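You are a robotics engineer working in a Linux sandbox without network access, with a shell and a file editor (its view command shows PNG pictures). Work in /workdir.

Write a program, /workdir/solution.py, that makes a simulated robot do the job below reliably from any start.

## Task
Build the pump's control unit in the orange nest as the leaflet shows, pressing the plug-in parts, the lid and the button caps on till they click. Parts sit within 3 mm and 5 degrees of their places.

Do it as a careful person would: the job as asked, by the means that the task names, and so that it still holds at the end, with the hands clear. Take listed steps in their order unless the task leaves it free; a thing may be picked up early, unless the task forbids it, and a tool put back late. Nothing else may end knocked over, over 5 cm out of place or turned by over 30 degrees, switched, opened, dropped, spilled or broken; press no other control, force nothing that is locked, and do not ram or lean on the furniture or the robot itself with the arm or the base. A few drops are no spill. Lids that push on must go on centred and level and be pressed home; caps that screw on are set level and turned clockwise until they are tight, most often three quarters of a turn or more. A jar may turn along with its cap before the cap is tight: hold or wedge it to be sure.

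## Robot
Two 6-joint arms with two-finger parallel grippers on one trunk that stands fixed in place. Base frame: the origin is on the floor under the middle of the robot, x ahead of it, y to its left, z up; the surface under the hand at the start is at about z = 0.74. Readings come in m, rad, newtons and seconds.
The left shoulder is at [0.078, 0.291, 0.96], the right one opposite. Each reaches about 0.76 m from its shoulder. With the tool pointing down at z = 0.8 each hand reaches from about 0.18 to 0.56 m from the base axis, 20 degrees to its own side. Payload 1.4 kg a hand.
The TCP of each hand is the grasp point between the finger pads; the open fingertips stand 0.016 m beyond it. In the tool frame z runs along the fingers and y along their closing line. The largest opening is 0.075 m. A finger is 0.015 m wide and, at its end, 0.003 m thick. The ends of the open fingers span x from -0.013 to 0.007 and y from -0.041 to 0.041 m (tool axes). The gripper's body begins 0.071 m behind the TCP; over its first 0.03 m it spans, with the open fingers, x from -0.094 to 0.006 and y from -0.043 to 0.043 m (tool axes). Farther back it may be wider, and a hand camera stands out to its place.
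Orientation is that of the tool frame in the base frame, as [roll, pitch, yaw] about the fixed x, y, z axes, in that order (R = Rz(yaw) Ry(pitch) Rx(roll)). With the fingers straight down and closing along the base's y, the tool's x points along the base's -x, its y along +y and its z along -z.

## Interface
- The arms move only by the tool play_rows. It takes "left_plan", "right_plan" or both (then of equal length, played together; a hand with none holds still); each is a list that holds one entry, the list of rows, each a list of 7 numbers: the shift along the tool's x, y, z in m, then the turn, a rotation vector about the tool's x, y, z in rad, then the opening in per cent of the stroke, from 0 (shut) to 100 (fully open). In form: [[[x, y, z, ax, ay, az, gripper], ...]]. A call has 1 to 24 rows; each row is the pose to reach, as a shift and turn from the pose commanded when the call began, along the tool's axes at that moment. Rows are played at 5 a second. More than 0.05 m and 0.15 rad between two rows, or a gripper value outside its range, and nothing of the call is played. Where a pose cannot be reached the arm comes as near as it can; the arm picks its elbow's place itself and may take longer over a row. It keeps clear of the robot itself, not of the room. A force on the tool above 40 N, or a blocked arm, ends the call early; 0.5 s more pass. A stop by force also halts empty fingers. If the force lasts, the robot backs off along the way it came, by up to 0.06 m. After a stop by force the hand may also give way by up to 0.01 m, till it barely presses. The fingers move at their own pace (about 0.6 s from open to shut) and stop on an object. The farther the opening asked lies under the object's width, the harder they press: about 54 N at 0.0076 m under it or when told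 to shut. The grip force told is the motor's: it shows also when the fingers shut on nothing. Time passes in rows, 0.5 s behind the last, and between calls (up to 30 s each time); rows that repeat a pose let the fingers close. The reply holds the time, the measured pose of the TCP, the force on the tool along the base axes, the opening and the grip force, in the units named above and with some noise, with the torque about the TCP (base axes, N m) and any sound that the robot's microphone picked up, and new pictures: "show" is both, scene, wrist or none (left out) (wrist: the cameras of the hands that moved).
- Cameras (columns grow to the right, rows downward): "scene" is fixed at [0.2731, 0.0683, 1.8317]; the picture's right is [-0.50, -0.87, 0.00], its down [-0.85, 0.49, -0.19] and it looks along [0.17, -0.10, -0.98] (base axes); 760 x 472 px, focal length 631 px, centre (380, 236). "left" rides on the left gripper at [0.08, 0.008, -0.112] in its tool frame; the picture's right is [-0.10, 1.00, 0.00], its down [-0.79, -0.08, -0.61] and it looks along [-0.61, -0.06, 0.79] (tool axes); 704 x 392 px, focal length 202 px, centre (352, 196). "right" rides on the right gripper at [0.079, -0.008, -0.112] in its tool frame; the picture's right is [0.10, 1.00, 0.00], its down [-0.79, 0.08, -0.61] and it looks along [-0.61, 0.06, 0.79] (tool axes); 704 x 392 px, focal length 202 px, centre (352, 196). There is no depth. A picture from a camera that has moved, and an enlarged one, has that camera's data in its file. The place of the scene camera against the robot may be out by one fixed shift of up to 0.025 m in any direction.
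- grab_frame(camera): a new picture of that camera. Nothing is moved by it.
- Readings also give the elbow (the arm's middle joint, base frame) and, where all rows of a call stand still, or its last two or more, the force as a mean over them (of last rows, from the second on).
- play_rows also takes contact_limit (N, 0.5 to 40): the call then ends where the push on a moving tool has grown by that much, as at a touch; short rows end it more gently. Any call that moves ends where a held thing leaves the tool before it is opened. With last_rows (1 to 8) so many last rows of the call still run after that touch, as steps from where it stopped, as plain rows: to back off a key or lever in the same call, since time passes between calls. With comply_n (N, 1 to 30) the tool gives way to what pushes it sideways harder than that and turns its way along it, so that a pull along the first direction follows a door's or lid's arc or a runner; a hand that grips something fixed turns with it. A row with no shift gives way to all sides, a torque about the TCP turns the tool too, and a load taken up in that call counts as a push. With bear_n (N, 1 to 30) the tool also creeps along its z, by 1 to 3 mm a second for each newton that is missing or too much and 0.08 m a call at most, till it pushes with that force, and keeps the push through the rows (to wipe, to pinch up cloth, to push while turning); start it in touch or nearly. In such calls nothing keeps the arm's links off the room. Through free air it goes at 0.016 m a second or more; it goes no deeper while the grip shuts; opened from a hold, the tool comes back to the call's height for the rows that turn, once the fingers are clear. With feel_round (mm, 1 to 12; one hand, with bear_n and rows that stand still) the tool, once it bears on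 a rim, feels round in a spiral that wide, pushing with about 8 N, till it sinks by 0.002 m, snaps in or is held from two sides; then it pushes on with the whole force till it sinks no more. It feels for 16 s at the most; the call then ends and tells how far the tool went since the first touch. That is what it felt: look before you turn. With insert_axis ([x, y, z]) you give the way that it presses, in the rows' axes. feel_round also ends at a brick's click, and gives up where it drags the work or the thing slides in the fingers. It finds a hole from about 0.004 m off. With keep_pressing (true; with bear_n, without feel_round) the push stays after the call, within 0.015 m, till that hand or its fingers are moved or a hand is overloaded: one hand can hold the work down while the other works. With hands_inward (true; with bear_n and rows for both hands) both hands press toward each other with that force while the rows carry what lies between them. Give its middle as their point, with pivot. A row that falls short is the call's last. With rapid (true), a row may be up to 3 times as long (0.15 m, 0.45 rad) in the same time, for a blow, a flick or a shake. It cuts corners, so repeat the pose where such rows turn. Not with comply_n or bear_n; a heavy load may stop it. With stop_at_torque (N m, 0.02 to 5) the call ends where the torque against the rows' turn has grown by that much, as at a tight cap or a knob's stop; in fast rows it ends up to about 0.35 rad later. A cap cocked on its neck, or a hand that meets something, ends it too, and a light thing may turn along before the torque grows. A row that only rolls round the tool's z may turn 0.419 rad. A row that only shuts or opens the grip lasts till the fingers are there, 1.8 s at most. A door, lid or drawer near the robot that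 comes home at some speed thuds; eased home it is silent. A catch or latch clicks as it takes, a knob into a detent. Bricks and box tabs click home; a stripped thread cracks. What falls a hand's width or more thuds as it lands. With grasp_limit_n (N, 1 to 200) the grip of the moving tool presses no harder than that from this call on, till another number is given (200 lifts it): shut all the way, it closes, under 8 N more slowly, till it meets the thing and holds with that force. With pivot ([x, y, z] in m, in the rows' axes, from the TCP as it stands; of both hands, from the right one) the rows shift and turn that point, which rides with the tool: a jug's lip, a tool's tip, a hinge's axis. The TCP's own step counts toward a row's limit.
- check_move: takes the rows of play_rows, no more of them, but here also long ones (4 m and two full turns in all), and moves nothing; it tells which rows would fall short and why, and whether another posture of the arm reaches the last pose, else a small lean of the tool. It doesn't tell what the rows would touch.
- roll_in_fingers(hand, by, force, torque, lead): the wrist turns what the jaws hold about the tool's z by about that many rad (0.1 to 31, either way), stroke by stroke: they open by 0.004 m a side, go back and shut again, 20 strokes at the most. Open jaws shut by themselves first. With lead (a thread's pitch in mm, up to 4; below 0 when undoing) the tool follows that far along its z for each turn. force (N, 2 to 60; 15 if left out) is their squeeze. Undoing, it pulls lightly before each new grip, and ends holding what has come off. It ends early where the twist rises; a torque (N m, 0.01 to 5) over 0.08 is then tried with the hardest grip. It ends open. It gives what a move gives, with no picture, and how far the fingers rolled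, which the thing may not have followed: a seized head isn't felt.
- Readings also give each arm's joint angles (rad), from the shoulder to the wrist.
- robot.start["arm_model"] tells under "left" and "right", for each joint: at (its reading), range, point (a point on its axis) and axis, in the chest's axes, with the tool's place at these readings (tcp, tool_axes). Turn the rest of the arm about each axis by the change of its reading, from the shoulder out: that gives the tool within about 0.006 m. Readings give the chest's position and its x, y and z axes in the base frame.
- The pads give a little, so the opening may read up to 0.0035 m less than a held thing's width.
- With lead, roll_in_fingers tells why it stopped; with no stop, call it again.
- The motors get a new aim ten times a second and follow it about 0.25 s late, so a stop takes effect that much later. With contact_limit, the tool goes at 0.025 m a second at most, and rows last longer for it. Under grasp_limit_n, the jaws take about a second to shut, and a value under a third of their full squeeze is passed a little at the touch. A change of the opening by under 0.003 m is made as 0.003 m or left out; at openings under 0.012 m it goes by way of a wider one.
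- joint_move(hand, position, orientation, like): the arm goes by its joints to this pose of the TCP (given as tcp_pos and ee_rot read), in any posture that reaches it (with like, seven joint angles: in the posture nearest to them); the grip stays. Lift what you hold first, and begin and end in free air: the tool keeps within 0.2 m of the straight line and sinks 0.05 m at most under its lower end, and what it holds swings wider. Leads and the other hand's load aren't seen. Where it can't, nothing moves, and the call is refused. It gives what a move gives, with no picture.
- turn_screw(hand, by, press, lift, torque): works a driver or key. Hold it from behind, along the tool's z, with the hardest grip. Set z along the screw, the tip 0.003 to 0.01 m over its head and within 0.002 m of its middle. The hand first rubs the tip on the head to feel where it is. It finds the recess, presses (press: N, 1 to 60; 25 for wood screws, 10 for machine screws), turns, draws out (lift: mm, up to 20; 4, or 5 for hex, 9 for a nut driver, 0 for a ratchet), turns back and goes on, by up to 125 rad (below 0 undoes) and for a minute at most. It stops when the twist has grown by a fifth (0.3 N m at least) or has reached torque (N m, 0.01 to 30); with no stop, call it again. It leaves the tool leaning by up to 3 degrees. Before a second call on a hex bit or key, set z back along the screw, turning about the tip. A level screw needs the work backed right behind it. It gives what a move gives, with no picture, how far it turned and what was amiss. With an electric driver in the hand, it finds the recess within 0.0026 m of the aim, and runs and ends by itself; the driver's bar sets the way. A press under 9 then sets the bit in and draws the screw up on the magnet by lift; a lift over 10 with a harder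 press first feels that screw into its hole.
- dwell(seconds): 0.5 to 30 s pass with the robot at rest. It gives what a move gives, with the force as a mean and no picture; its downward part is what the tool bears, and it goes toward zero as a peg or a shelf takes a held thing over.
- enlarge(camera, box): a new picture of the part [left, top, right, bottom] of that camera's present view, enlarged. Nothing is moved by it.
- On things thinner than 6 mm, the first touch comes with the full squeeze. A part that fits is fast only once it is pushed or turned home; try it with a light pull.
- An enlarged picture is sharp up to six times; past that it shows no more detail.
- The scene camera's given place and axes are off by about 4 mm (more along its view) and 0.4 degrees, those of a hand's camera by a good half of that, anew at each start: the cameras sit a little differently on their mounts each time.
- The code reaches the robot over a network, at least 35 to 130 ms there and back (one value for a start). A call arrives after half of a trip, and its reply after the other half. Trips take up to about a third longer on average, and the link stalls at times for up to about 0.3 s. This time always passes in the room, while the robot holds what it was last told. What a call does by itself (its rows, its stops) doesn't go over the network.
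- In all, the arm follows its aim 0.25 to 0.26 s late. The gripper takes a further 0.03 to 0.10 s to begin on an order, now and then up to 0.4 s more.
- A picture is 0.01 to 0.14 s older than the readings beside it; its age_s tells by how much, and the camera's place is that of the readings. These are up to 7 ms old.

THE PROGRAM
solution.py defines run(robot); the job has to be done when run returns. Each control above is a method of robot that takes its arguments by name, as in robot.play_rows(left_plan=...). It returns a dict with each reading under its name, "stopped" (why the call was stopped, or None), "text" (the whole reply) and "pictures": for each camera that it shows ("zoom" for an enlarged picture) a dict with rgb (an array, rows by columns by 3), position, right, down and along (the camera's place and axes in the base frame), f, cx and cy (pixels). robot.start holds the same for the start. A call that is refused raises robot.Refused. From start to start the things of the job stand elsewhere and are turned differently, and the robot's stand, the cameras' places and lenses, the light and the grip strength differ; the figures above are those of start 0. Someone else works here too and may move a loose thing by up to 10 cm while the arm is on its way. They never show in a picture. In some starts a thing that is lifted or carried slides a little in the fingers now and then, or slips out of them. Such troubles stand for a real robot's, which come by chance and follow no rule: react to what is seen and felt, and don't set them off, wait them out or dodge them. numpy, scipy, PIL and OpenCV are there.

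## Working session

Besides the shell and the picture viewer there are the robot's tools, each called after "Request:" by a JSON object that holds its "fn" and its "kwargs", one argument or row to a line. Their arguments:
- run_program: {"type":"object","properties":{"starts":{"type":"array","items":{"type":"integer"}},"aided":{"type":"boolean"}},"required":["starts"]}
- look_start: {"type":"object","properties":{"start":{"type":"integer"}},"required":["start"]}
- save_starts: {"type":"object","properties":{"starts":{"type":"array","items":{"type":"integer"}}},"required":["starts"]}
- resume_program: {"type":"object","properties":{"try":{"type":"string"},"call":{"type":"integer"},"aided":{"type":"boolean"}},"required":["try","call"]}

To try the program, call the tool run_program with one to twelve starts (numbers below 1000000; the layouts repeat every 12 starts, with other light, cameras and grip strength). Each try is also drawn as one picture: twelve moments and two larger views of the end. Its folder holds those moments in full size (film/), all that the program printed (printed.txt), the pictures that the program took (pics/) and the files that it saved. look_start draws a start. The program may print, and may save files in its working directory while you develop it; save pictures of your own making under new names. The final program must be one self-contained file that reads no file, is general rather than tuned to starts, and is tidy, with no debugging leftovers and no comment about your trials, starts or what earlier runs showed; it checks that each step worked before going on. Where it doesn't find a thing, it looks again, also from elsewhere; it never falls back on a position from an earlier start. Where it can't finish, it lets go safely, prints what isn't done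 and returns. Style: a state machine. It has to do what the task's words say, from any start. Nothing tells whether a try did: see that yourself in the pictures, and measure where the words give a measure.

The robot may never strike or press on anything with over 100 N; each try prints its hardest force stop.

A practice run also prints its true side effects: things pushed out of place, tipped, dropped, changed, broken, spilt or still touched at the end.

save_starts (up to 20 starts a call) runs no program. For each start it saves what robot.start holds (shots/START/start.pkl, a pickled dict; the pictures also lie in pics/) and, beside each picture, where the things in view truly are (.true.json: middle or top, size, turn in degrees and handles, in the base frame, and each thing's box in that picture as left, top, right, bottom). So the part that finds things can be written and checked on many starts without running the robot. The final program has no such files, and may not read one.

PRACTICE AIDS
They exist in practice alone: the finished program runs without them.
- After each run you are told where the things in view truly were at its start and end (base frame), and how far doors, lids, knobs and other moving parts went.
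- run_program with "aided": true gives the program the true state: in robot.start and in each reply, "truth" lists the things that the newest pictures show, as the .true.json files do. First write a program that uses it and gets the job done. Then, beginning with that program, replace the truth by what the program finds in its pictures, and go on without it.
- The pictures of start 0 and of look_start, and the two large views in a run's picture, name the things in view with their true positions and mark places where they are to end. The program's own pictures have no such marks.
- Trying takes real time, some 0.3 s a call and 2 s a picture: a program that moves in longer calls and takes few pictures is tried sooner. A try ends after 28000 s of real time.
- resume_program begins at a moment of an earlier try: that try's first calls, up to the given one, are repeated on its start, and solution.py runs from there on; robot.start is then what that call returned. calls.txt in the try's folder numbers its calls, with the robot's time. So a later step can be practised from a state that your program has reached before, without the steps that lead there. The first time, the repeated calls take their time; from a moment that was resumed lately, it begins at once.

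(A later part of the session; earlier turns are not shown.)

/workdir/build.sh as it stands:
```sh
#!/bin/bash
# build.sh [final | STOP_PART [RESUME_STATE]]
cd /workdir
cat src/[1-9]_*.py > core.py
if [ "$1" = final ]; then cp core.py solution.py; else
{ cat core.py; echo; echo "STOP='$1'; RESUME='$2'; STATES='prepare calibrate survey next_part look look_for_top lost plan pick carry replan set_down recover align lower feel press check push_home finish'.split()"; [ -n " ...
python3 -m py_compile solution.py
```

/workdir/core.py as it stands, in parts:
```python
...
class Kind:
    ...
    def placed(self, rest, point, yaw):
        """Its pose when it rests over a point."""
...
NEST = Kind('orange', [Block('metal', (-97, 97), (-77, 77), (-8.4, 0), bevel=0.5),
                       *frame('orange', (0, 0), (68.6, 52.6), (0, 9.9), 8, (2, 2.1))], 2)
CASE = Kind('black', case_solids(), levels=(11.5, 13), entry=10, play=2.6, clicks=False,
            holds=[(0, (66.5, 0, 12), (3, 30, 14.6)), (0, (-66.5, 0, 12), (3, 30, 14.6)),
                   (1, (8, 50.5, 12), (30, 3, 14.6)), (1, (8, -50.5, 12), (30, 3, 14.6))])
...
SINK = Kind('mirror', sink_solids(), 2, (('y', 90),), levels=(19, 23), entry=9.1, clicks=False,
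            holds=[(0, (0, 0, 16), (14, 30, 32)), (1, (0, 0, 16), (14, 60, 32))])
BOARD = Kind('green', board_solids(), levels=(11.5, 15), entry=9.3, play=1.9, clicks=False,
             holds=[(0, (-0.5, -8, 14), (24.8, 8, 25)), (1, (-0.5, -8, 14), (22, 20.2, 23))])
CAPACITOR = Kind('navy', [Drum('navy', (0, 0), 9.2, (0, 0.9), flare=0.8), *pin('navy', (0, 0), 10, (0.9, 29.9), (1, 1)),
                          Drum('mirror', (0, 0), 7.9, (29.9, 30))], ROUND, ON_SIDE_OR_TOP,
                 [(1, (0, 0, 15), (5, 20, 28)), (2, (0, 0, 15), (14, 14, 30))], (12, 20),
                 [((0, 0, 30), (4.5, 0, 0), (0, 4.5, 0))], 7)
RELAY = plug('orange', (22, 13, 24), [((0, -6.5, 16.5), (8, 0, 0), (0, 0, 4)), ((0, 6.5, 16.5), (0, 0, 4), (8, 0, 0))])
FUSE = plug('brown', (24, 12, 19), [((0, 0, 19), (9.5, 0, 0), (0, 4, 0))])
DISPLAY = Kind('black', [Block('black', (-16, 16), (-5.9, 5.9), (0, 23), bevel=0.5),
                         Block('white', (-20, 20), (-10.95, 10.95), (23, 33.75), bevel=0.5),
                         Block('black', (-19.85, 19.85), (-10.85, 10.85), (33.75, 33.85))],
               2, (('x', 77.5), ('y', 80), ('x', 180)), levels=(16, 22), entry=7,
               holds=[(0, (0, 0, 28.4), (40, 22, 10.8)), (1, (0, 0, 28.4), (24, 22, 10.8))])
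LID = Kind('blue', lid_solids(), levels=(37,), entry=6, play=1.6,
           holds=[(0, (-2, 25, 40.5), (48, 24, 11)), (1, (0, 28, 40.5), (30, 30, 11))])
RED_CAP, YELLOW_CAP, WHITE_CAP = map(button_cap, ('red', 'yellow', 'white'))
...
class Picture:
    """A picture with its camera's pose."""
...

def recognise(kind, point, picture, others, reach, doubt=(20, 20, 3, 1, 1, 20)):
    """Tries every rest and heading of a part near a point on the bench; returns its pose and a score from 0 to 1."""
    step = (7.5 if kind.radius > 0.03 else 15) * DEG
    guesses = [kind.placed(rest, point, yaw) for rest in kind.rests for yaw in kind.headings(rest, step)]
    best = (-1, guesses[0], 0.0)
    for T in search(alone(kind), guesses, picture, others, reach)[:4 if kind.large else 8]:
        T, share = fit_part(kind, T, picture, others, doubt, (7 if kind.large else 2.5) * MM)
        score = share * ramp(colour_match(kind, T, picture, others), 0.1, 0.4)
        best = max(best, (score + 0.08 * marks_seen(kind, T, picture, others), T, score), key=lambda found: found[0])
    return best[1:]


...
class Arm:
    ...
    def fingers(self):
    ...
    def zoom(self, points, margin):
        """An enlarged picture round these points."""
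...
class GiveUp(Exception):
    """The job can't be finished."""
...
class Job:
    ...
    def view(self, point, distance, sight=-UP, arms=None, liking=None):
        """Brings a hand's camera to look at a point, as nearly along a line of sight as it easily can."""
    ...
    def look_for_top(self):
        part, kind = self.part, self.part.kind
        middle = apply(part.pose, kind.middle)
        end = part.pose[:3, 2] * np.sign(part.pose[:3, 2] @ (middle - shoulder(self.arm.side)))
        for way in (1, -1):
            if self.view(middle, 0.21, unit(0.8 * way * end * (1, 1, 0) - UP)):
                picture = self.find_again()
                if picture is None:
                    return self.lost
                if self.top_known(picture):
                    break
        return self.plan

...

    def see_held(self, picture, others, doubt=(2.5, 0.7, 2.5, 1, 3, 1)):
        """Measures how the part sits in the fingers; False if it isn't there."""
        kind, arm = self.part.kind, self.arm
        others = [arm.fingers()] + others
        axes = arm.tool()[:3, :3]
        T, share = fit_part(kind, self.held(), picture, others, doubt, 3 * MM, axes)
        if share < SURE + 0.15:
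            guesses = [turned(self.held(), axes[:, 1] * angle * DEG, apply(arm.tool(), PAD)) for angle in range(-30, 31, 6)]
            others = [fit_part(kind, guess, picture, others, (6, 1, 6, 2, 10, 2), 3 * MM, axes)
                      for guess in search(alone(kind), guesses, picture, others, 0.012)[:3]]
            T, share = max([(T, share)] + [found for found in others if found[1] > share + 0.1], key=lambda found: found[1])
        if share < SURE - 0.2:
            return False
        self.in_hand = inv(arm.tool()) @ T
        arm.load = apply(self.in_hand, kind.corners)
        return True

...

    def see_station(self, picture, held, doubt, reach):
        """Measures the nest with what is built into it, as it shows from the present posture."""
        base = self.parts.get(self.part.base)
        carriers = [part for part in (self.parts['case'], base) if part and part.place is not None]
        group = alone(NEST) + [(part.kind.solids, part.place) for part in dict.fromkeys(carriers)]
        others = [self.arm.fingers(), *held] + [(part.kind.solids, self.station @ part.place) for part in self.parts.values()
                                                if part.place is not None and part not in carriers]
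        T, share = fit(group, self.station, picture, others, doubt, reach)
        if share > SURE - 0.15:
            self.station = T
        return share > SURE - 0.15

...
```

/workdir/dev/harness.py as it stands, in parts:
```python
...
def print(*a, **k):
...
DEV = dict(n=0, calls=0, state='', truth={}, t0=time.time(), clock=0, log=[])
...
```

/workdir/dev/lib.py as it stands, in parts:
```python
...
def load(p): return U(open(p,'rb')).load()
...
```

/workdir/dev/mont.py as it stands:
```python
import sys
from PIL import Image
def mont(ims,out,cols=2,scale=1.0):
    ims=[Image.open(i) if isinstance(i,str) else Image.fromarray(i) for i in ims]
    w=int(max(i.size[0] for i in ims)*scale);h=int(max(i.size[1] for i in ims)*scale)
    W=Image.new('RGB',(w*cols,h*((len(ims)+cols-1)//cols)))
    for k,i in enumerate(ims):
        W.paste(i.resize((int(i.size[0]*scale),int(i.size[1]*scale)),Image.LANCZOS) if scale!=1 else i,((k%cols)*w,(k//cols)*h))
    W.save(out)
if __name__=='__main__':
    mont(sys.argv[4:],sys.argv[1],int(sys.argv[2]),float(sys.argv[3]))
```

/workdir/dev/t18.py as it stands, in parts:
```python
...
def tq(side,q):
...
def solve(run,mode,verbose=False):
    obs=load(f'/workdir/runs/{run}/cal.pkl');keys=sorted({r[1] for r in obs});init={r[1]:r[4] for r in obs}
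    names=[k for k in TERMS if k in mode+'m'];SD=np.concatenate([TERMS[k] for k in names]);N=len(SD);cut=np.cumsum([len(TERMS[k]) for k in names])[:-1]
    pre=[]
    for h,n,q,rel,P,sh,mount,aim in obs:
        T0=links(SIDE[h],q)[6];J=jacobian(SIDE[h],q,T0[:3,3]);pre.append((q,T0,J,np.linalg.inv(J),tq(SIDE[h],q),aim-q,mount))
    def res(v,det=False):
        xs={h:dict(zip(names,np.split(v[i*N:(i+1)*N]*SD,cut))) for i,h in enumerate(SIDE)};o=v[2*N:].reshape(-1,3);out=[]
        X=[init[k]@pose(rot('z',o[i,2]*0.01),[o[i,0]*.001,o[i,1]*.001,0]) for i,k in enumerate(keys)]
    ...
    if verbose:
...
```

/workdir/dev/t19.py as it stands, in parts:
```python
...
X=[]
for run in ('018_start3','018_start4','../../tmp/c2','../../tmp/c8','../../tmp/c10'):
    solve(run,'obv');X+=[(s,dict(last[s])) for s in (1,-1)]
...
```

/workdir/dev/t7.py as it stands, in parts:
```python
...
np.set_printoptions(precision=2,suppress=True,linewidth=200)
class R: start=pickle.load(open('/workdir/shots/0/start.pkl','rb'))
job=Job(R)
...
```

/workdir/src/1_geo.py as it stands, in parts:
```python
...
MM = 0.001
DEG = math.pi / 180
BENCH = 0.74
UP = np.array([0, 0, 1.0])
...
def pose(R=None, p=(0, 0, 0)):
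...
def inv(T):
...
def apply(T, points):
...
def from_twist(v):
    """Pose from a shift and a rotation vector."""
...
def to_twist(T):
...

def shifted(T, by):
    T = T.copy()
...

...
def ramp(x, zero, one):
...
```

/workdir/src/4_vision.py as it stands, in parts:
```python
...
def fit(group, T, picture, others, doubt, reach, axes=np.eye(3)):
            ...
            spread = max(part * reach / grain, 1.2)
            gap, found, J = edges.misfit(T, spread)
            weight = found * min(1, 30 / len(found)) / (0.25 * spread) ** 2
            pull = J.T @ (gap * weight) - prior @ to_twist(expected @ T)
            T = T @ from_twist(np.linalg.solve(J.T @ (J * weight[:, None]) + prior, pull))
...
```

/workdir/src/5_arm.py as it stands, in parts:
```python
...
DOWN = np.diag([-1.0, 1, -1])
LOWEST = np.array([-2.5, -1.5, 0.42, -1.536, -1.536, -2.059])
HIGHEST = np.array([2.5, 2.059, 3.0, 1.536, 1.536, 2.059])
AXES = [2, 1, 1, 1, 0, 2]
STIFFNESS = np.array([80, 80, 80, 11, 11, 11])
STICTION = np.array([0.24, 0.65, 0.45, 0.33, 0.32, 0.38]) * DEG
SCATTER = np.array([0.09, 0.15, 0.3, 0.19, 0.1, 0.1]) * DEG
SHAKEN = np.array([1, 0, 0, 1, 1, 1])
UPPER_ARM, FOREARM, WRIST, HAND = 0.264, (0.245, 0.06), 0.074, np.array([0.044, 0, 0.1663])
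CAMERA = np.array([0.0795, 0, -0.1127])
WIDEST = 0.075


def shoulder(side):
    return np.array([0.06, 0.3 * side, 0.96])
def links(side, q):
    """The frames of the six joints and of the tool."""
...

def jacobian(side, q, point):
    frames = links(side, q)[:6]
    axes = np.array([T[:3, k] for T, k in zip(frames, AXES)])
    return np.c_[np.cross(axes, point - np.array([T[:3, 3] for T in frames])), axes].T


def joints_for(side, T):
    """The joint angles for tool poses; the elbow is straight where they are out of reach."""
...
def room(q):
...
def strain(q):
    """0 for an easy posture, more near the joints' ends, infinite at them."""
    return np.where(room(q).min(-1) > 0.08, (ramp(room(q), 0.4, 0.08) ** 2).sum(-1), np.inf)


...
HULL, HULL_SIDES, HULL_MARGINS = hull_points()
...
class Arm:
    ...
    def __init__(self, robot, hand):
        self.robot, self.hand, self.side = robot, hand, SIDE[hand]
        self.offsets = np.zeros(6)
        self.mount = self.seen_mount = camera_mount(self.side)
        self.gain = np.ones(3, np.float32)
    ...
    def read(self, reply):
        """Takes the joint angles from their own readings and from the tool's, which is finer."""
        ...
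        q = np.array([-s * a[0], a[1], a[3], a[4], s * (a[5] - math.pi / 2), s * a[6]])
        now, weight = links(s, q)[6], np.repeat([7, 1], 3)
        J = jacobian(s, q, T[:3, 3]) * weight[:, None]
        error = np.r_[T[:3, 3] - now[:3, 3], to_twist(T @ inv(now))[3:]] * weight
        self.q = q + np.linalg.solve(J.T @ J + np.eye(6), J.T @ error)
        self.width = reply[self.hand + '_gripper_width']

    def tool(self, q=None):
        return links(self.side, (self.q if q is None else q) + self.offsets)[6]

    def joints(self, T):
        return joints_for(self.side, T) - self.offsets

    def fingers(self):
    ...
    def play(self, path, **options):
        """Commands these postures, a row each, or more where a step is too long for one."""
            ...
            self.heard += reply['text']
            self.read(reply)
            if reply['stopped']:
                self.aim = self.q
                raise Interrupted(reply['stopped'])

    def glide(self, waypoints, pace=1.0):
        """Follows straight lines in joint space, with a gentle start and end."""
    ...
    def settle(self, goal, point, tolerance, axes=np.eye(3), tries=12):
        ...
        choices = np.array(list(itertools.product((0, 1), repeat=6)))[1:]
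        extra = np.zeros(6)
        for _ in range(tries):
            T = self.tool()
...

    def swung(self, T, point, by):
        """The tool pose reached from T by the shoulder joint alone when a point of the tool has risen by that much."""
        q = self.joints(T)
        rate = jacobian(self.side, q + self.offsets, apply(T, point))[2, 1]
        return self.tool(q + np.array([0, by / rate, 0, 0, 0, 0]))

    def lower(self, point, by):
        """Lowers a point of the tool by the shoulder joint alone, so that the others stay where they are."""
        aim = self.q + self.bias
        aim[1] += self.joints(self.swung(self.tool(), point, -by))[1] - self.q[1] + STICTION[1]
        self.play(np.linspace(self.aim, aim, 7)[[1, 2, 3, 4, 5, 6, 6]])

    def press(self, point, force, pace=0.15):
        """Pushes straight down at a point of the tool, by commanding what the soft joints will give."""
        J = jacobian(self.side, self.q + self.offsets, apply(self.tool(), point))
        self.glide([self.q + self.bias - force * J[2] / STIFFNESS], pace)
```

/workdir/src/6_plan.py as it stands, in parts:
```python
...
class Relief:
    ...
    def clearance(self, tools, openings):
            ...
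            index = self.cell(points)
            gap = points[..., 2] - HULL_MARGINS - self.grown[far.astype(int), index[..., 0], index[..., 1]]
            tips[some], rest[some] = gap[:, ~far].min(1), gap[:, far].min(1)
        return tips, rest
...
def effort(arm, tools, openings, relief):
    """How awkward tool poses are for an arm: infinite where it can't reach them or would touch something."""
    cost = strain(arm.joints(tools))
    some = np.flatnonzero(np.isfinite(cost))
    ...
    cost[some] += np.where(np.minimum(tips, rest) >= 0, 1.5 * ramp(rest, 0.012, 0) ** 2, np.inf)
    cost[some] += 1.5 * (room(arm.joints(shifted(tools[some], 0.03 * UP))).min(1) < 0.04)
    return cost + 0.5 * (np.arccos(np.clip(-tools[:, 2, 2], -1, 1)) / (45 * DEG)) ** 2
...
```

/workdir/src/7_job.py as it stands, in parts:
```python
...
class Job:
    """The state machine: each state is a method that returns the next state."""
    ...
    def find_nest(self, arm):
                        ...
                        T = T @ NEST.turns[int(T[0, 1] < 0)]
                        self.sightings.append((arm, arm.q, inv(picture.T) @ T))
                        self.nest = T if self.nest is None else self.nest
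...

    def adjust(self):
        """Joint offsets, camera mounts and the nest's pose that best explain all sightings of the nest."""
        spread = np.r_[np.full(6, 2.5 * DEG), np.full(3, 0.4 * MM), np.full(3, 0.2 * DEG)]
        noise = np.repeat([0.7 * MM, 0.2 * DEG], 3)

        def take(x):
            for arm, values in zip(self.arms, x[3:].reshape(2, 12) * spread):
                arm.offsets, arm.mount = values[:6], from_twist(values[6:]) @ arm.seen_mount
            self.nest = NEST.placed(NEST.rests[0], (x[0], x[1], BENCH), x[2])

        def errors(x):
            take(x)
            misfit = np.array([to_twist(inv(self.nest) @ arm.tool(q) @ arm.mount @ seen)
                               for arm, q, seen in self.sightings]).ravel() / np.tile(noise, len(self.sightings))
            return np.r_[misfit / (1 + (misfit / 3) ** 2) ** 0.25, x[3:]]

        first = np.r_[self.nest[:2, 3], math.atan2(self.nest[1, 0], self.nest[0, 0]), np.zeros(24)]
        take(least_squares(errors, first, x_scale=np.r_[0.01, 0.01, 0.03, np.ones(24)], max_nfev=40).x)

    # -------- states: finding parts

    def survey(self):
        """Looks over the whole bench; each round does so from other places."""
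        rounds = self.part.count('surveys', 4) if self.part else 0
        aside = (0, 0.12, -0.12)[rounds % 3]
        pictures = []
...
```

View /workdir/start0/pics/000_scene.png

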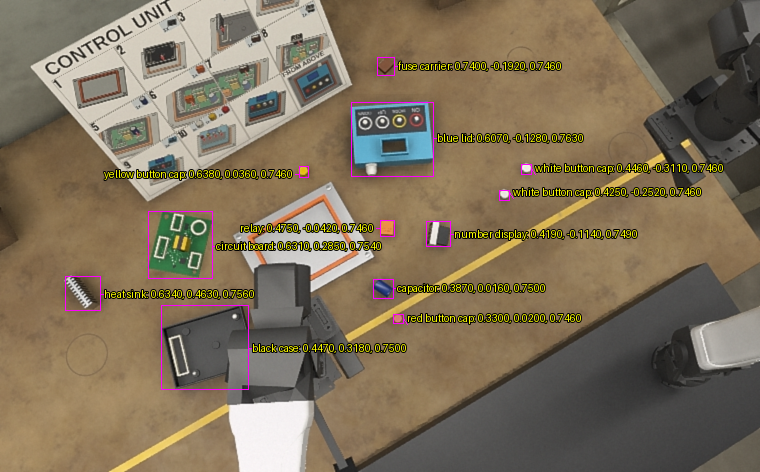

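```bash
cd /workdir; python3 - <<'EOF'
import re
p='src/5_arm.py';s=open(p).read()
s=s.replace('''SHAKEN = np.array([1, 0, 0, 1, 1, 1])
''','''SHAKEN = np.array([1, 0, 0, 1, 1, 1])
SAG = np.array([0, 0.1, 0.03, 0.3, 0, 0]) * DEG
HANG = np.array([0, 0, 0, 0.07, 0.135, 0]) * DEG
BACKLASH = np.array([0.16, 0, 0, 0, 0, 0]) * DEG
WEIGHTS = ((0, (0, 0, 0)), (11.8, (0, 0, 0.132)), (9.8, (0.12, 0, 0.05)), (4.4, (0, 0, -0.05)), (3.4, (0, 0, -0.03)),
           (6.9, (0, 0, -0.07)))
''')
s=s.replace('''def jacobian(side, q, point):
    frames = links(side, q)[:6]
    axes = np.array([T[:3, k] for T, k in zip(frames, AXES)])
    return np.c_[np.cross(axes, point - np.array([T[:3, 3] for T in frames])), axes].T
''','''def jacobian(frames, point):
    axes = np.array([T[:3, k] for T, k in zip(frames, AXES)])
    return np.c_[np.cross(axes, point - np.array([T[:3, 3] for T in frames[:6]])), axes].T


def flexure(side, q):
    """How far the joints give under the arm's weight, and how they turn for a shift of the tool."""
    frames = links(side, q)
    centres = np.array([apply(T, centre) for T, (_, centre) in zip(frames, WEIGHTS)])
    weights = np.array([weight for weight, _ in WEIGHTS])
    moments = np.array([weights[k:] @ (centres[k:] - frames[k][:3, 3]) for k in range(6)])
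    J = jacobian(frames, frames[6][:3, 3])
    torque = (np.cross(UP, moments) * J[3:].T).sum(1)
    return SAG * torque + HANG * np.tanh(torque / 0.05), np.linalg.solve(J.T @ J + 1e-6 * np.eye(6), J[:3].T)
''')
s=s.replace('''    return np.where(room(q).min(-1) > 0.08, (ramp(room(q), 0.4, 0.08) ** 2).sum(-1), np.inf)
''','''    cost = (ramp(room(q), 0.4, 0.08) ** 2).sum(-1) + 3 * ramp(q[..., 2], 56 * DEG, STRAIGHTEST) ** 2
    return np.where((room(q).min(-1) > 0.08) & (q[..., 2] > STRAIGHTEST), cost, np.inf)
''')
s=s.replace('''AXES = [2, 1, 1, 1, 0, 2]
''','''STRAIGHTEST = 38 * DEG
AXES = [2, 1, 1, 1, 0, 2]
''')
s=s.replace('''        self.offsets = np.zeros(6)
''','''        self.offsets, self.shift, self.slack = np.zeros(6), np.zeros(3), np.zeros(6)
''')
s=s.replace('''        now, weight = links(s, q)[6], np.repeat([7, 1], 3)
        J = jacobian(s, q, T[:3, 3]) * weight[:, None]
        error = np.r_[T[:3, 3] - now[:3, 3], to_twist(T @ inv(now))[3:]] * weight
''','''        frames, weight = links(s, q), np.repeat([7, 1], 3)
        J = jacobian(frames, T[:3, 3]) * weight[:, None]
        error = gap(frames[6], T, np.zeros(3)) * weight
''')
s=s.replace('''    def tool(self, q=None):
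        return links(self.side, (self.q if q is None else q) + self.offsets)[6]

    def joints(self, T):
        return joints_for(self.side, T) - self.offsets
''','''    def frames(self, q, flexed=None):
        droop, per_shift = flexed or flexure(self.side, q)
        return links(self.side, q + self.offsets + droop + per_shift @ self.shift)

    def tool(self, q=None):
        return self.frames(self.q + self.slack if q is None else q)[6]

    def rough_joints(self, T):
        return joints_for(self.side, shifted(T, -self.shift)) - self.offsets

    def joints(self, T):
        q = wanted = self.rough_joints(T)
        for _ in range(3 if wanted[2] > LOWEST[2] else 0):
            q = q + np.clip(wanted - self.rough_joints(self.tool(q)), -0.1, 0.1)
        return q

    def rates(self, point):
        """How a point of the tool moves and turns with each joint's reading."""
        T = self.tool(self.q)
        return np.array([gap(T, self.tool(self.q + 1e-3 * step), point) for step in np.eye(6)]).T / 1e-3
''')
s=s.replace('''            self.read(reply)
            if reply['stopped']:
''','''            self.read(reply)
            self.slack = -BACKLASH * np.tanh((self.aim - self.q) / 0.002)
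            if reply['stopped']:
''')
a=s.index("        extra = np.zeros(6)\n        for _ in range(tries):");b=s.index("    def swung")
s=s[:a]+'''        extra, self.slack = np.zeros(6), np.zeros(6)
        for attempt in range(tries):
            error = scale @ gap(self.tool(), goal, point)
            if attempt and error @ error < 1:
                return True
            J = scale @ self.rates(point)
            steps = np.linalg.pinv(J * choices[:, None]) @ error * choices
            left = ((error - steps @ J.T) ** 2).sum(1)
            scatter = choices @ ((J * SCATTER) ** 2).sum(0)
            merit = np.where(left < 0.6, left + 0.3 * scatter, 1e3 + left) + 1e6 * (choices[:, 0] == attempt == 0)
            step = steps[merit.argmin()]
            before, way = self.q, np.sign(step)
            push, shake = way * STICTION * (1 - SHAKEN), np.abs(way) * STICTION * SHAKEN
            aim = before + self.bias + step + push + way * extra
            self.play([aim + size * shake for size in (3, -3, 2.5, -2, 1.5, -1, 0)])
            moved = ((self.q - before) * way > 0.1 * DEG) | (shake != 0)
            self.bias += 0.35 * moved * (aim - self.q - push - self.bias)
            extra, self.slack = np.where(moved | (step == 0), 0, extra + 0.1 * DEG), np.zeros(6)
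        return False

'''+s[b:]
s=s.replace('''(choices[:, 0] == attempt == 0)''','''(choices[:, 0] + attempt == 0)''')
a=s.index("    def swung")
s=s[:a]+'''    def swung(self, T, point, by):
        """The tool pose reached from T by the shoulder joint alone when a point of the tool has risen by that much."""
        q = self.joints(T)
        start, step = self.tool(q), np.array([0, 1.0, 0, 0, 0, 0])
        rate = gap(start, self.tool(q + 0.01 * step), point)[2] / 0.01
        return self.tool(q + step * by / rate) @ inv(start) @ T

    def lower(self, point, by):
        """Lowers a point of the tool by the shoulder joint alone, so that the others stay where they are."""
        aim = self.q + self.bias
        aim[1] += STICTION[1] - by / self.rates(point)[2, 1]
        self.play(np.linspace(self.aim, aim, 7)[[1, 2, 3, 4, 5, 6, 6]])

    def press(self, point, force, pace=0.15):
        """Pushes straight down at a point of the tool, by commanding what the soft joints will give."""
        J = jacobian(self.frames(self.q), apply(self.tool(), point))
        self.glide([self.q + self.bias - force * J[2] / STIFFNESS], pace)
'''
open(p,'w').write(s)

p='src/1_geo.py';s=open(p).read()
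s=s.replace('''def shifted(T, by):''','''def gap(T, goal, point):
    """The shift of a point that rides on T, and the turn, that lead to the goal."""
    return np.r_[apply(goal, point) - apply(T, point), to_twist(goal @ inv(T))[3:]]


def shifted(T, by):''')
open(p,'w').write(s)

p='src/6_plan.py';s=open(p).read()
s=s.replace('arm.joints(tools)','arm.rough_joints(tools)').replace('arm.joints(shifted(tools[some]','arm.rough_joints(shifted(tools[some]')
s=s.replace("gap = points[..., 2] - HULL_MARGINS","spare = points[..., 2] - HULL_MARGINS").replace("gap[:, ~far].min(1), gap[:, far].min(1)","spare[:, ~far].min(1), spare[:, far].min(1)")
open(p,'w').write(s)
p='src/4_vision.py';s=open(p).read()
s=s.replace("gap, found, J = edges.misfit","apart, found, J = edges.misfit").replace("J.T @ (gap * weight)","J.T @ (apart * weight)")
open(p,'w').write(s)

p='src/7_job.py';s=open(p).read()
s=s.replace("self.sightings.append((arm, arm.q, inv(picture.T) @ T))","self.sightings.append((arm, arm.q + arm.slack, inv(picture.T) @ T))")
a=s.index("    def adjust");b=s.index("    # -------- states: finding parts")
s=s[:a]+'''    def adjust(self):
        """The arms' errors, the camera mounts and the nest's pose that best explain all sightings of the nest.

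        However far the joints are off, each hand reads nearly true just over the bench ahead of its shoulder."""
        spread = np.repeat([2.5 * DEG, 15 * MM, 0.4 * MM, 0.2 * DEG], (6, 3, 3, 3))
        noise = np.tile(np.repeat([0.7 * MM, 0.2 * DEG], 3), len(self.sightings))
        flexed = [flexure(arm.side, q) for arm, q, _ in self.sightings]
        trusted = [pose(DOWN, (0.375, 0.3 * arm.side, 0.79)) for arm in self.arms]

        def take(x):
            for arm, values in zip(self.arms, x[3:].reshape(2, -1) * spread):
                arm.offsets, arm.shift, arm.mount = values[:6], values[6:9], from_twist(values[9:]) @ arm.seen_mount
            self.nest = NEST.placed(NEST.rests[0], (x[0], x[1], BENCH), x[2])

        def errors(x):
            take(x)
            misfit = np.array([to_twist(inv(self.nest) @ arm.frames(q, flex)[6] @ arm.mount @ seen)
                               for (arm, q, seen), flex in zip(self.sightings, flexed)]).ravel() / noise
            off = [(arm.tool(joints_for(arm.side, T)) - T)[:3, 3] / MM + 0.7 * UP for arm, T in zip(self.arms, trusted)]
            return np.r_[misfit / (1 + (misfit / 3) ** 2) ** 0.25, np.ravel(off) / 1.2, x[3:]]

        first = np.r_[self.nest[:2, 3], math.atan2(self.nest[1, 0], self.nest[0, 0]), np.zeros(30)]
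        take(least_squares(errors, first, x_scale=np.r_[0.01, 0.01, 0.03, np.ones(30)], max_nfev=12).x)

'''+s[b:]
open(p,'w').write(s)
EOF
./build.sh; cat > dev/t20.py <<'EOF'
from t18 import *
import time
class R: start=pickle.load(open('/workdir/shots/0/start.pkl','rb'))
q=np.array([.3,.5,1.2,1,.4,-1]);print(flexure(1,q)[0]/DEG,(np.array([0,0.1,0.03,0.3,0,0])*tq(1,q)+np.array([0,0,0,0.07,0.135,0])*np.tanh(tq(1,q)/.05)))
for run in ('018_start3','018_start4'):
  obs=load(f'/workdir/runs/{run}/cal.pkl')
  for n in (4,7,12):
    job=Job(R);A={a.hand:a for a in job.arms}
    S=lambda r:(A[r[0]],r[2]-BACKLASH*np.tanh((r[7]-r[2])/0.002),r[3])
    for r in obs: A[r[0]].seen_mount=r[6]
    for h in A: job.sightings+=[S(r) for r in obs if r[0]==h and r[1]=='nest' and r[2][2]>STRAIGHTEST][:n]
    job.nest=[r[4] for r in obs if r[1]=='nest'][0]
    t=time.time();job.adjust();print(run,n,round(time.time()-t,1),job.nest[:3,3]*1000,[(a.shift*1000).round() for a in job.arms])
    for k in sorted({r[1] for r in obs}):
        E=np.array([gap(r[4] if k!='nest' else job.nest,a.tool(q)@a.mount@s,np.zeros(3)) for r in obs if r[1]==k and r[2][2]>STRAIGHTEST for a,q,s in [S(r)]])*np.repeat([1000,1/DEG],3)
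        print('    ',k[:6],len(E),np.median(E,0),np.median(np.abs(E-np.median(E,0)),0)*1.48)
a=job.arms[0]
for e in (90,60,45,38,33,28):
    q=np.array([.3,1.0,e*DEG,1,.4,-1]);T=a.tool(q);t=time.time();print(e,(a.rough_joints(T)-q)/DEG,(a.joints(T)-q)/DEG,round(time.time()-t,4))
EOF
cd dev; python3 t20.py
```

```text
[ 0.    0.94  0.17  0.27 -0.13 -0.  ] [ 0.    0.94  0.17  0.26 -0.13 -0.  ]
018_start3 4 0.8 [520.53 100.13 748.4 ] [array([18., -6., -8.]), array([17.,  1., -9.])]
     black  33 [ 0.7  -0.71  1.47  0.36  0.11  0.33] [1.81 1.58 2.6  0.19 0.11 0.08]
     blue l 30 [ 1.16 -0.41 -0.32 -0.2   0.22  0.24] [0.75 1.68 0.6  0.21 0.22 0.15]
     circui 19 [-0.39  0.61 -0.78  0.21  0.09  0.42] [0.67 0.54 0.54 0.15 0.19 0.1 ]
     nest 33 [-0.02 -0.01 -0.04  0.02  0.09  0.01] [0.38 0.62 0.74 0.25 0.2  0.09]
018_start3 7 1.0 [520.75  99.74 748.4 ] [array([19., -6., -7.]), array([ 18.,   1., -10.])]
     black  33 [ 1.23 -1.16  1.24  0.42  0.07  0.25] [1.61 1.63 2.61 0.25 0.15 0.07]
     blue l 30 [ 1.17 -0.66 -0.31 -0.17  0.19  0.14] [0.86 1.49 0.59 0.17 0.27 0.15]
     circui 19 [-0.28  0.27 -0.93  0.2   0.05  0.35] [0.39 0.4  0.81 0.13 0.14 0.1 ]
     nest 33 [-0.01  0.12  0.02  0.06  0.06 -0.01] [0.21 0.34 0.54 0.22 0.19 0.11]
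018_start3 12 1.0 [520.28  99.73 748.4 ] [array([19., -6., -7.]), array([ 19.,   0., -10.])]
     black  33 [ 0.74 -1.1   1.18  0.43  0.1   0.23] [1.37 1.66 2.71 0.21 0.18 0.08]
     blue l 30 [ 0.78 -0.9  -0.19 -0.21  0.2   0.12] [0.48 1.07 0.56 0.18 0.25 0.15]
     circui 19 [-0.36 -0.04 -0.94  0.18  0.06  0.33] [0.32 0.42 0.67 0.11 0.14 0.11]
     nest 33 [ 0.03  0.   -0.05  0.04  0.06 -0.  ] [0.27 0.36 0.56 0.22 0.17 0.11]
018_start4 4 0.5 [520.03  99.76 748.4 ] [array([10.,  3., -5.]), array([12., -0., -6.])]
     black  33 [0.24 0.8  1.51 0.47 0.05 0.08] [0.53 0.79 2.06 0.31 0.21 0.11]
     blue l 32 [ 0.21 -0.77  1.47 -0.06  0.04 -0.53] [0.49 0.79 0.51 0.22 0.24 0.13]
     circui 14 [-2.18  2.06 -0.5   1.14  0.39 -0.18] [0.55 0.76 1.04 0.24 0.12 0.16]
     nest 34 [ 0.17  0.05  0.19  0.14 -0.    0.01] [0.36 0.74 0.76 0.17 0.12 0.12]
018_start4 7 0.7 [519.62  99.37 748.4 ] [array([10.,  3., -6.]), array([ 11.,   1., -10.])]
     black  33 [ 0.33  0.58  1.27  0.4  -0.    0.15] [0.38 1.31 1.81 0.25 0.23 0.14]
     blue l 32 [-0.2  -0.97  1.14 -0.13  0.09 -0.43] [0.62 1.06 0.76 0.21 0.19 0.17]
     circui 14 [-1.84  1.33 -0.49  1.01  0.38 -0.15] [0.32 0.59 1.01 0.17 0.08 0.16]
     nest 34 [ 0.13  0.29 -0.03  0.06  0.05  0.02] [0.29 0.54 0.82 0.19 0.11 0.13]
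018_start4 12 1.0 [520.34  99.81 748.4 ] [array([11.,  2., -6.]), array([12.,  1., -9.])]
     black  33 [0.61 0.34 1.5  0.4  0.04 0.2 ] [0.82 1.58 2.28 0.25 0.17 0.07]
     blue l 32 [ 0.76 -0.64  1.29 -0.18  0.11 -0.43] [0.82 0.94 0.86 0.22 0.24 0.13]
     circui 14 [-2.54  1.88  0.04  0.98  0.39 -0.06] [0.34 0.46 0.57 0.19 0.1  0.15]
     nest 34 [ 0.08  0.09  0.04 -0.    0.04  0.04] [0.28 0.48 0.67 0.19 0.14 0.1 ]
90 [ 0.    0.97  0.11 -0.26 -0.13  0.  ] [ 0.  0.  0.  0.  0. -0.] 0.001
60 [ 0.    1.11  0.3   0.04 -0.13 -0.  ] [ 0.  0. -0.  0. -0. -0.] 0.0009
45 [ 0.    1.01  0.62 -0.01 -0.13 -0.  ] [ 0. -0.  0. -0. -0. -0.] 0.0009
38 [ 0.    0.79  1.07 -0.19 -0.13 -0.  ] [ 0. -0.  0. -0. -0. -0.] 0.0009
33 [ 0.    0.42  1.84 -0.54 -0.13 -0.  ] [ 0.   -0.01  0.02 -0.01 -0.   -0.  ] 0.0009
28 [ 0.   -0.5   3.72 -1.47 -0.13 -0.01] [ 0.   -0.28  0.58 -0.3  -0.   -0.  ] 0.0009
```

```bash
cd /workdir; awk '/^\[/{s=$4" "$5} /^      fit/{print s, $0}' runs/016_start3/trace.txt | sed 's/      fit//' | grep -v align | cut -c1-110 | sed -n '1,200p' | awk '{printf "%s; ", $0} END{print ""}' | sed 's/recognise/rec/g; s/find_again/fa/g; s/see_held/sh/g; s/see_station/ss/g' | fold -w 4000
```

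```text
look capacitor  163 rec/navy=0.60; look_for_top capacitor  165 fa/navy=0.80; pick capacitor  167 fa/navy=0.72; carry capacitor  174 sh/navy=0.71; pick capacitor  182 fa/navy=0.81; pick capacitor  184 fa/navy=0.78; carry capacitor  192 sh/navy=0.57; [0.2934, 0.4452,  207 ss/green=0.14 sh/navy=0.59;    209 ss/green=0.11 sh/navy=0.59; check capacitor  215 ss/green=0.40 check/navy=0.63; look relay  217 rec/orange=0.56; pick relay  220 fa/orange=0.70; carry relay  240 sh/orange=0.50; pick relay  251 fa/orange=0.75; carry relay  263 sh/orange=0.52; pick relay  271 fa/orange=0.50; carry relay  282 sh/orange=0.60; pick relay  290 fa/orange=0.67; carry relay  301 sh/orange=0.48; [0.4877, 0.1086,  321 ss/green=0.30 sh/orange=0.45;    323 ss/green=0.30 sh/orange=0.45; check relay  331 ss/green=0.51 check/orange=0.16; look fuse  334 rec/brown=0.43; look fuse  337 rec/brown=0.11; look fuse  340 rec/brown=0.08; look fuse  343 rec/brown=0.07; look fuse  346 rec/brown=0.12; survey fuse  358 rec/blue=0.79; look fuse  362 rec/brown=0.47; look_for_top fuse  364 fa/brown=0.87; look_for_top fuse  367 fa/brown=0.63; pick fuse  369 fa/brown=0.81; carry fuse  378 sh/brown=0.56; pick fuse  386 fa/brown=0.86; carry fuse  395 sh/brown=0.73; pick fuse  406 fa/brown=0.66; carry fuse  422 sh/brown=0.40; [0.5262, 0.0475,  442 ss/green=0.24 sh/brown=0.43;    444 ss/green=0.65 sh/brown=0.52; check fuse  452 ss/green=0.55 check/brown=0.45; look display  456 rec/black=0.05; look display  459 rec/black=0.26; look display  462 rec/black=0.26; look display  465 rec/black=0.29; look display  468 rec/black=0.09; look display  471 rec/black=0.27; look display  474 rec/black=0.21; look display  477 rec/black=0.27; look display  480 rec/black=0.40; look display  483 rec/black=0.17; look display  486 rec/black=0.11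; look display  489 rec/black=0.00; look display  492 rec/black=0.00; look display  495 rec/black=0.41; look display  498 rec/black=0.33; look display  501 rec/black=0.73; pick display  506 fa/black=0.79; carry display  516 sh/black=0.66; pick display  524 fa/black=0.88; carry display  532 sh/black=0.52; [0.55, 0.1024,  550 ss/green=0.49 sh/black=0.46;    552 ss/green=0.29 sh/black=0.38; check display  560 ss/green=0.40 check/black=0.35; pick lid  564 fa/blue=0.83; carry lid  573 sh/blue=0.73; pick lid  584 fa/blue=0.78; carry lid  597 sh/blue=0.79; [0.5429, 0.0952,  617 ss/black=0.18 sh/blue=0.78;    619 ss/black=0.56 sh/blue=0.77; check lid  627 ss/black=0.77 check/blue=0.78; look red  630 rec/red=0.71; pick red  633 fa/red=0.73; carry red  643 sh/red=0.36; [0.5014, 0.1367,  663 ss/blue=0.68 sh/red=0.46;    665 ss/blue=0.67 sh/red=0.50; check red  673 ss/blue=0.61 check/red=0.19; look yellow  677 rec/yellow=0.66; pick yellow  679 fa/yellow=0.71; carry yellow  687 sh/yellow=0.47; pick yellow  698 fa/yellow=0.73; carry yellow  705 sh/yellow=0.41; [0.5029, 0.104,  723 ss/blue=0.66 sh/yellow=0.53;    725 ss/blue=0.67 sh/yellow=0.49; check yellow  733 ss/blue=0.69 check/yellow=0.78; look first  737 rec/white=0.96; pick first  739 fa/white=0.95; pick first  741 fa/white=0.95; carry first  749 sh/white=0.61; [0.2938, 0.4446,  769 ss/blue=0.73 sh/white=0.72;    771 ss/blue=0.68 sh/white=0.75; check first  779 ss/blue=0.65 check/white=0.16; look second  782 rec/white=0.96; pick second  784 fa/white=0.96; pick second  786 fa/white=0.94; carry second  795 sh/white=0.56; [0.2938, 0.4447,  810 ss/blue=0.72 sh/white=0.71;    812 ss/blue=0.65 sh/white=0.71; check second  820 ss/blue=0.56 check/white=0.16; 
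```

```bash
cd /workdir/dev; python3 lib.py 016_start3 217 240 301 334 362 422 501 532 643
```

```text
(no output)
```

View /workdir/v/o.png

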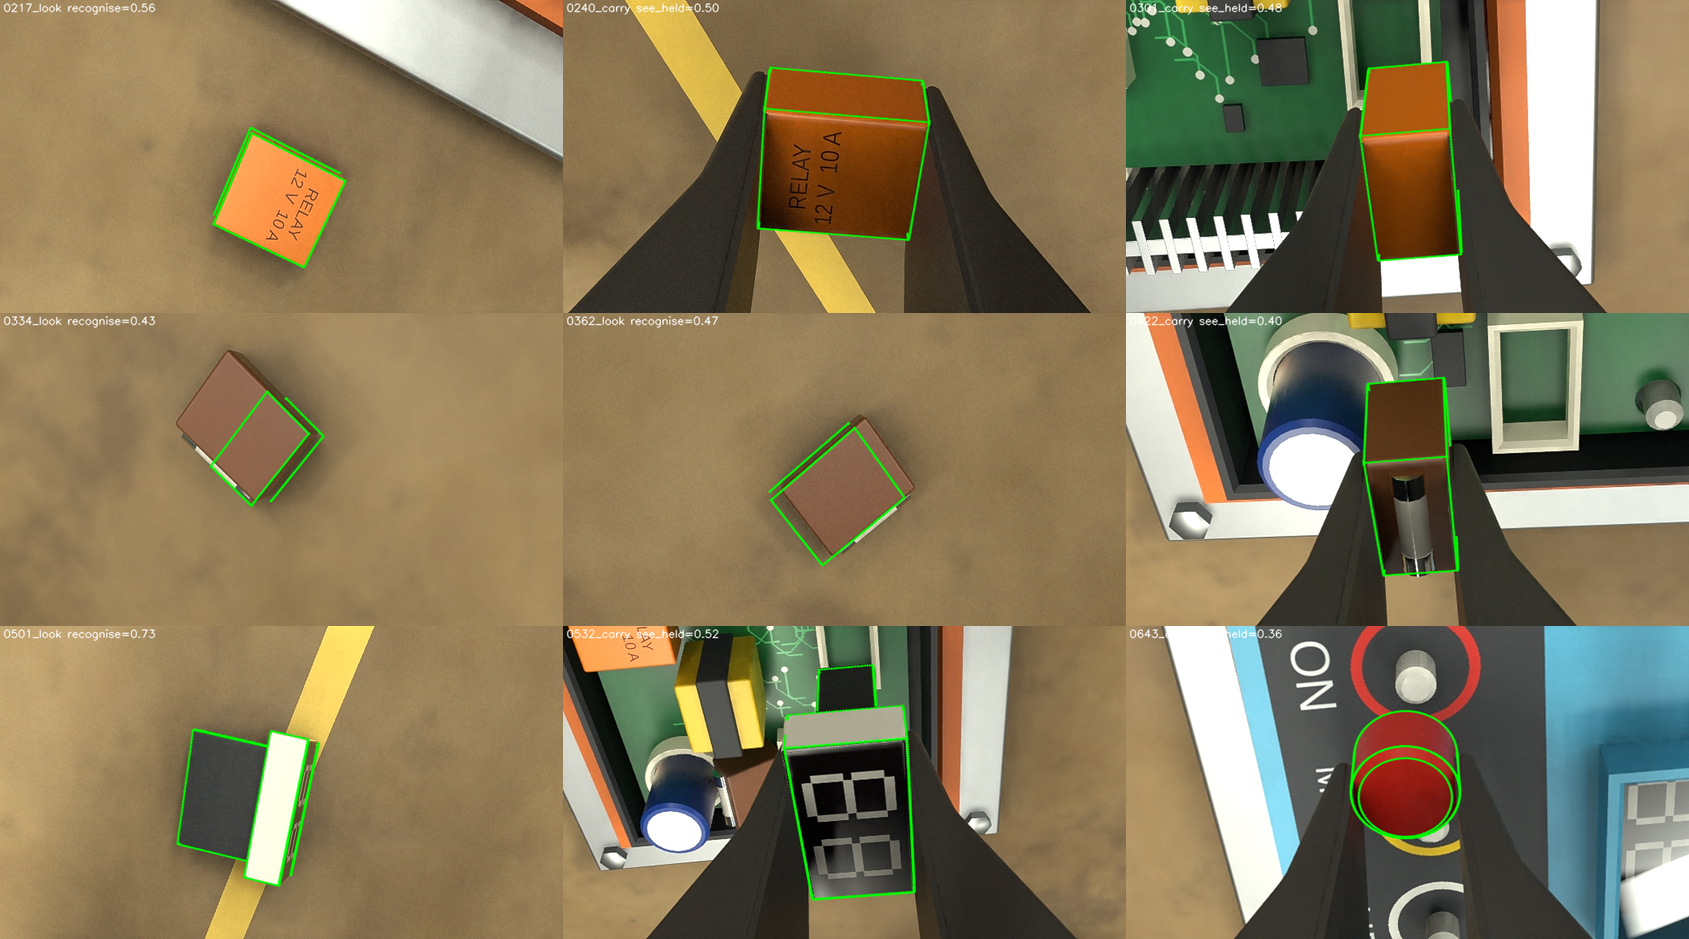

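```bash
cd /workdir; cat > dev/e4.py <<'EOF'
NAMES={'black case':CASE,'heat sink':SINK,'circuit board':BOARD,'capacitor':CAPACITOR,'relay':RELAY,'fuse carrier':FUSE,'number display':DISPLAY,'blue lid':LID,'red button cap':RED_CAP,'yellow button cap':YELLOW_CAP,'white button cap':WHITE_CAP}
def next_part(self):
    out=[];things={}
    for n,L in DEV['truth'].items():
        for c,t in L:
            if n in NAMES: things[(n,)+tuple(np.round(t['centre'][:2],2))]=t
    for key,t in sorted(things.items(),key=lambda kt:kt[1]['centre'][1]):
        kind=NAMES[key[0]];point=np.r_[t['centre'][:2],BENCH]
        if not self.view(point,0.3 if kind.large else 0.23): print('no view',key);continue
        p=self.arm.zoom(point[None],kind.radius+0.02)
        out.append((key[0],t,Picture(np.clip(p.rgb,0,255).astype('uint8'),p.T,p.f,*p.centre),self.arm.fingers(),self.nest))
    pickle.dump(out,open('close.pkl','wb'))
    raise GiveUp('end')
Job.next_part=next_part
EOF
EXP=e4 ./build.sh
```

```text
(no output)
```

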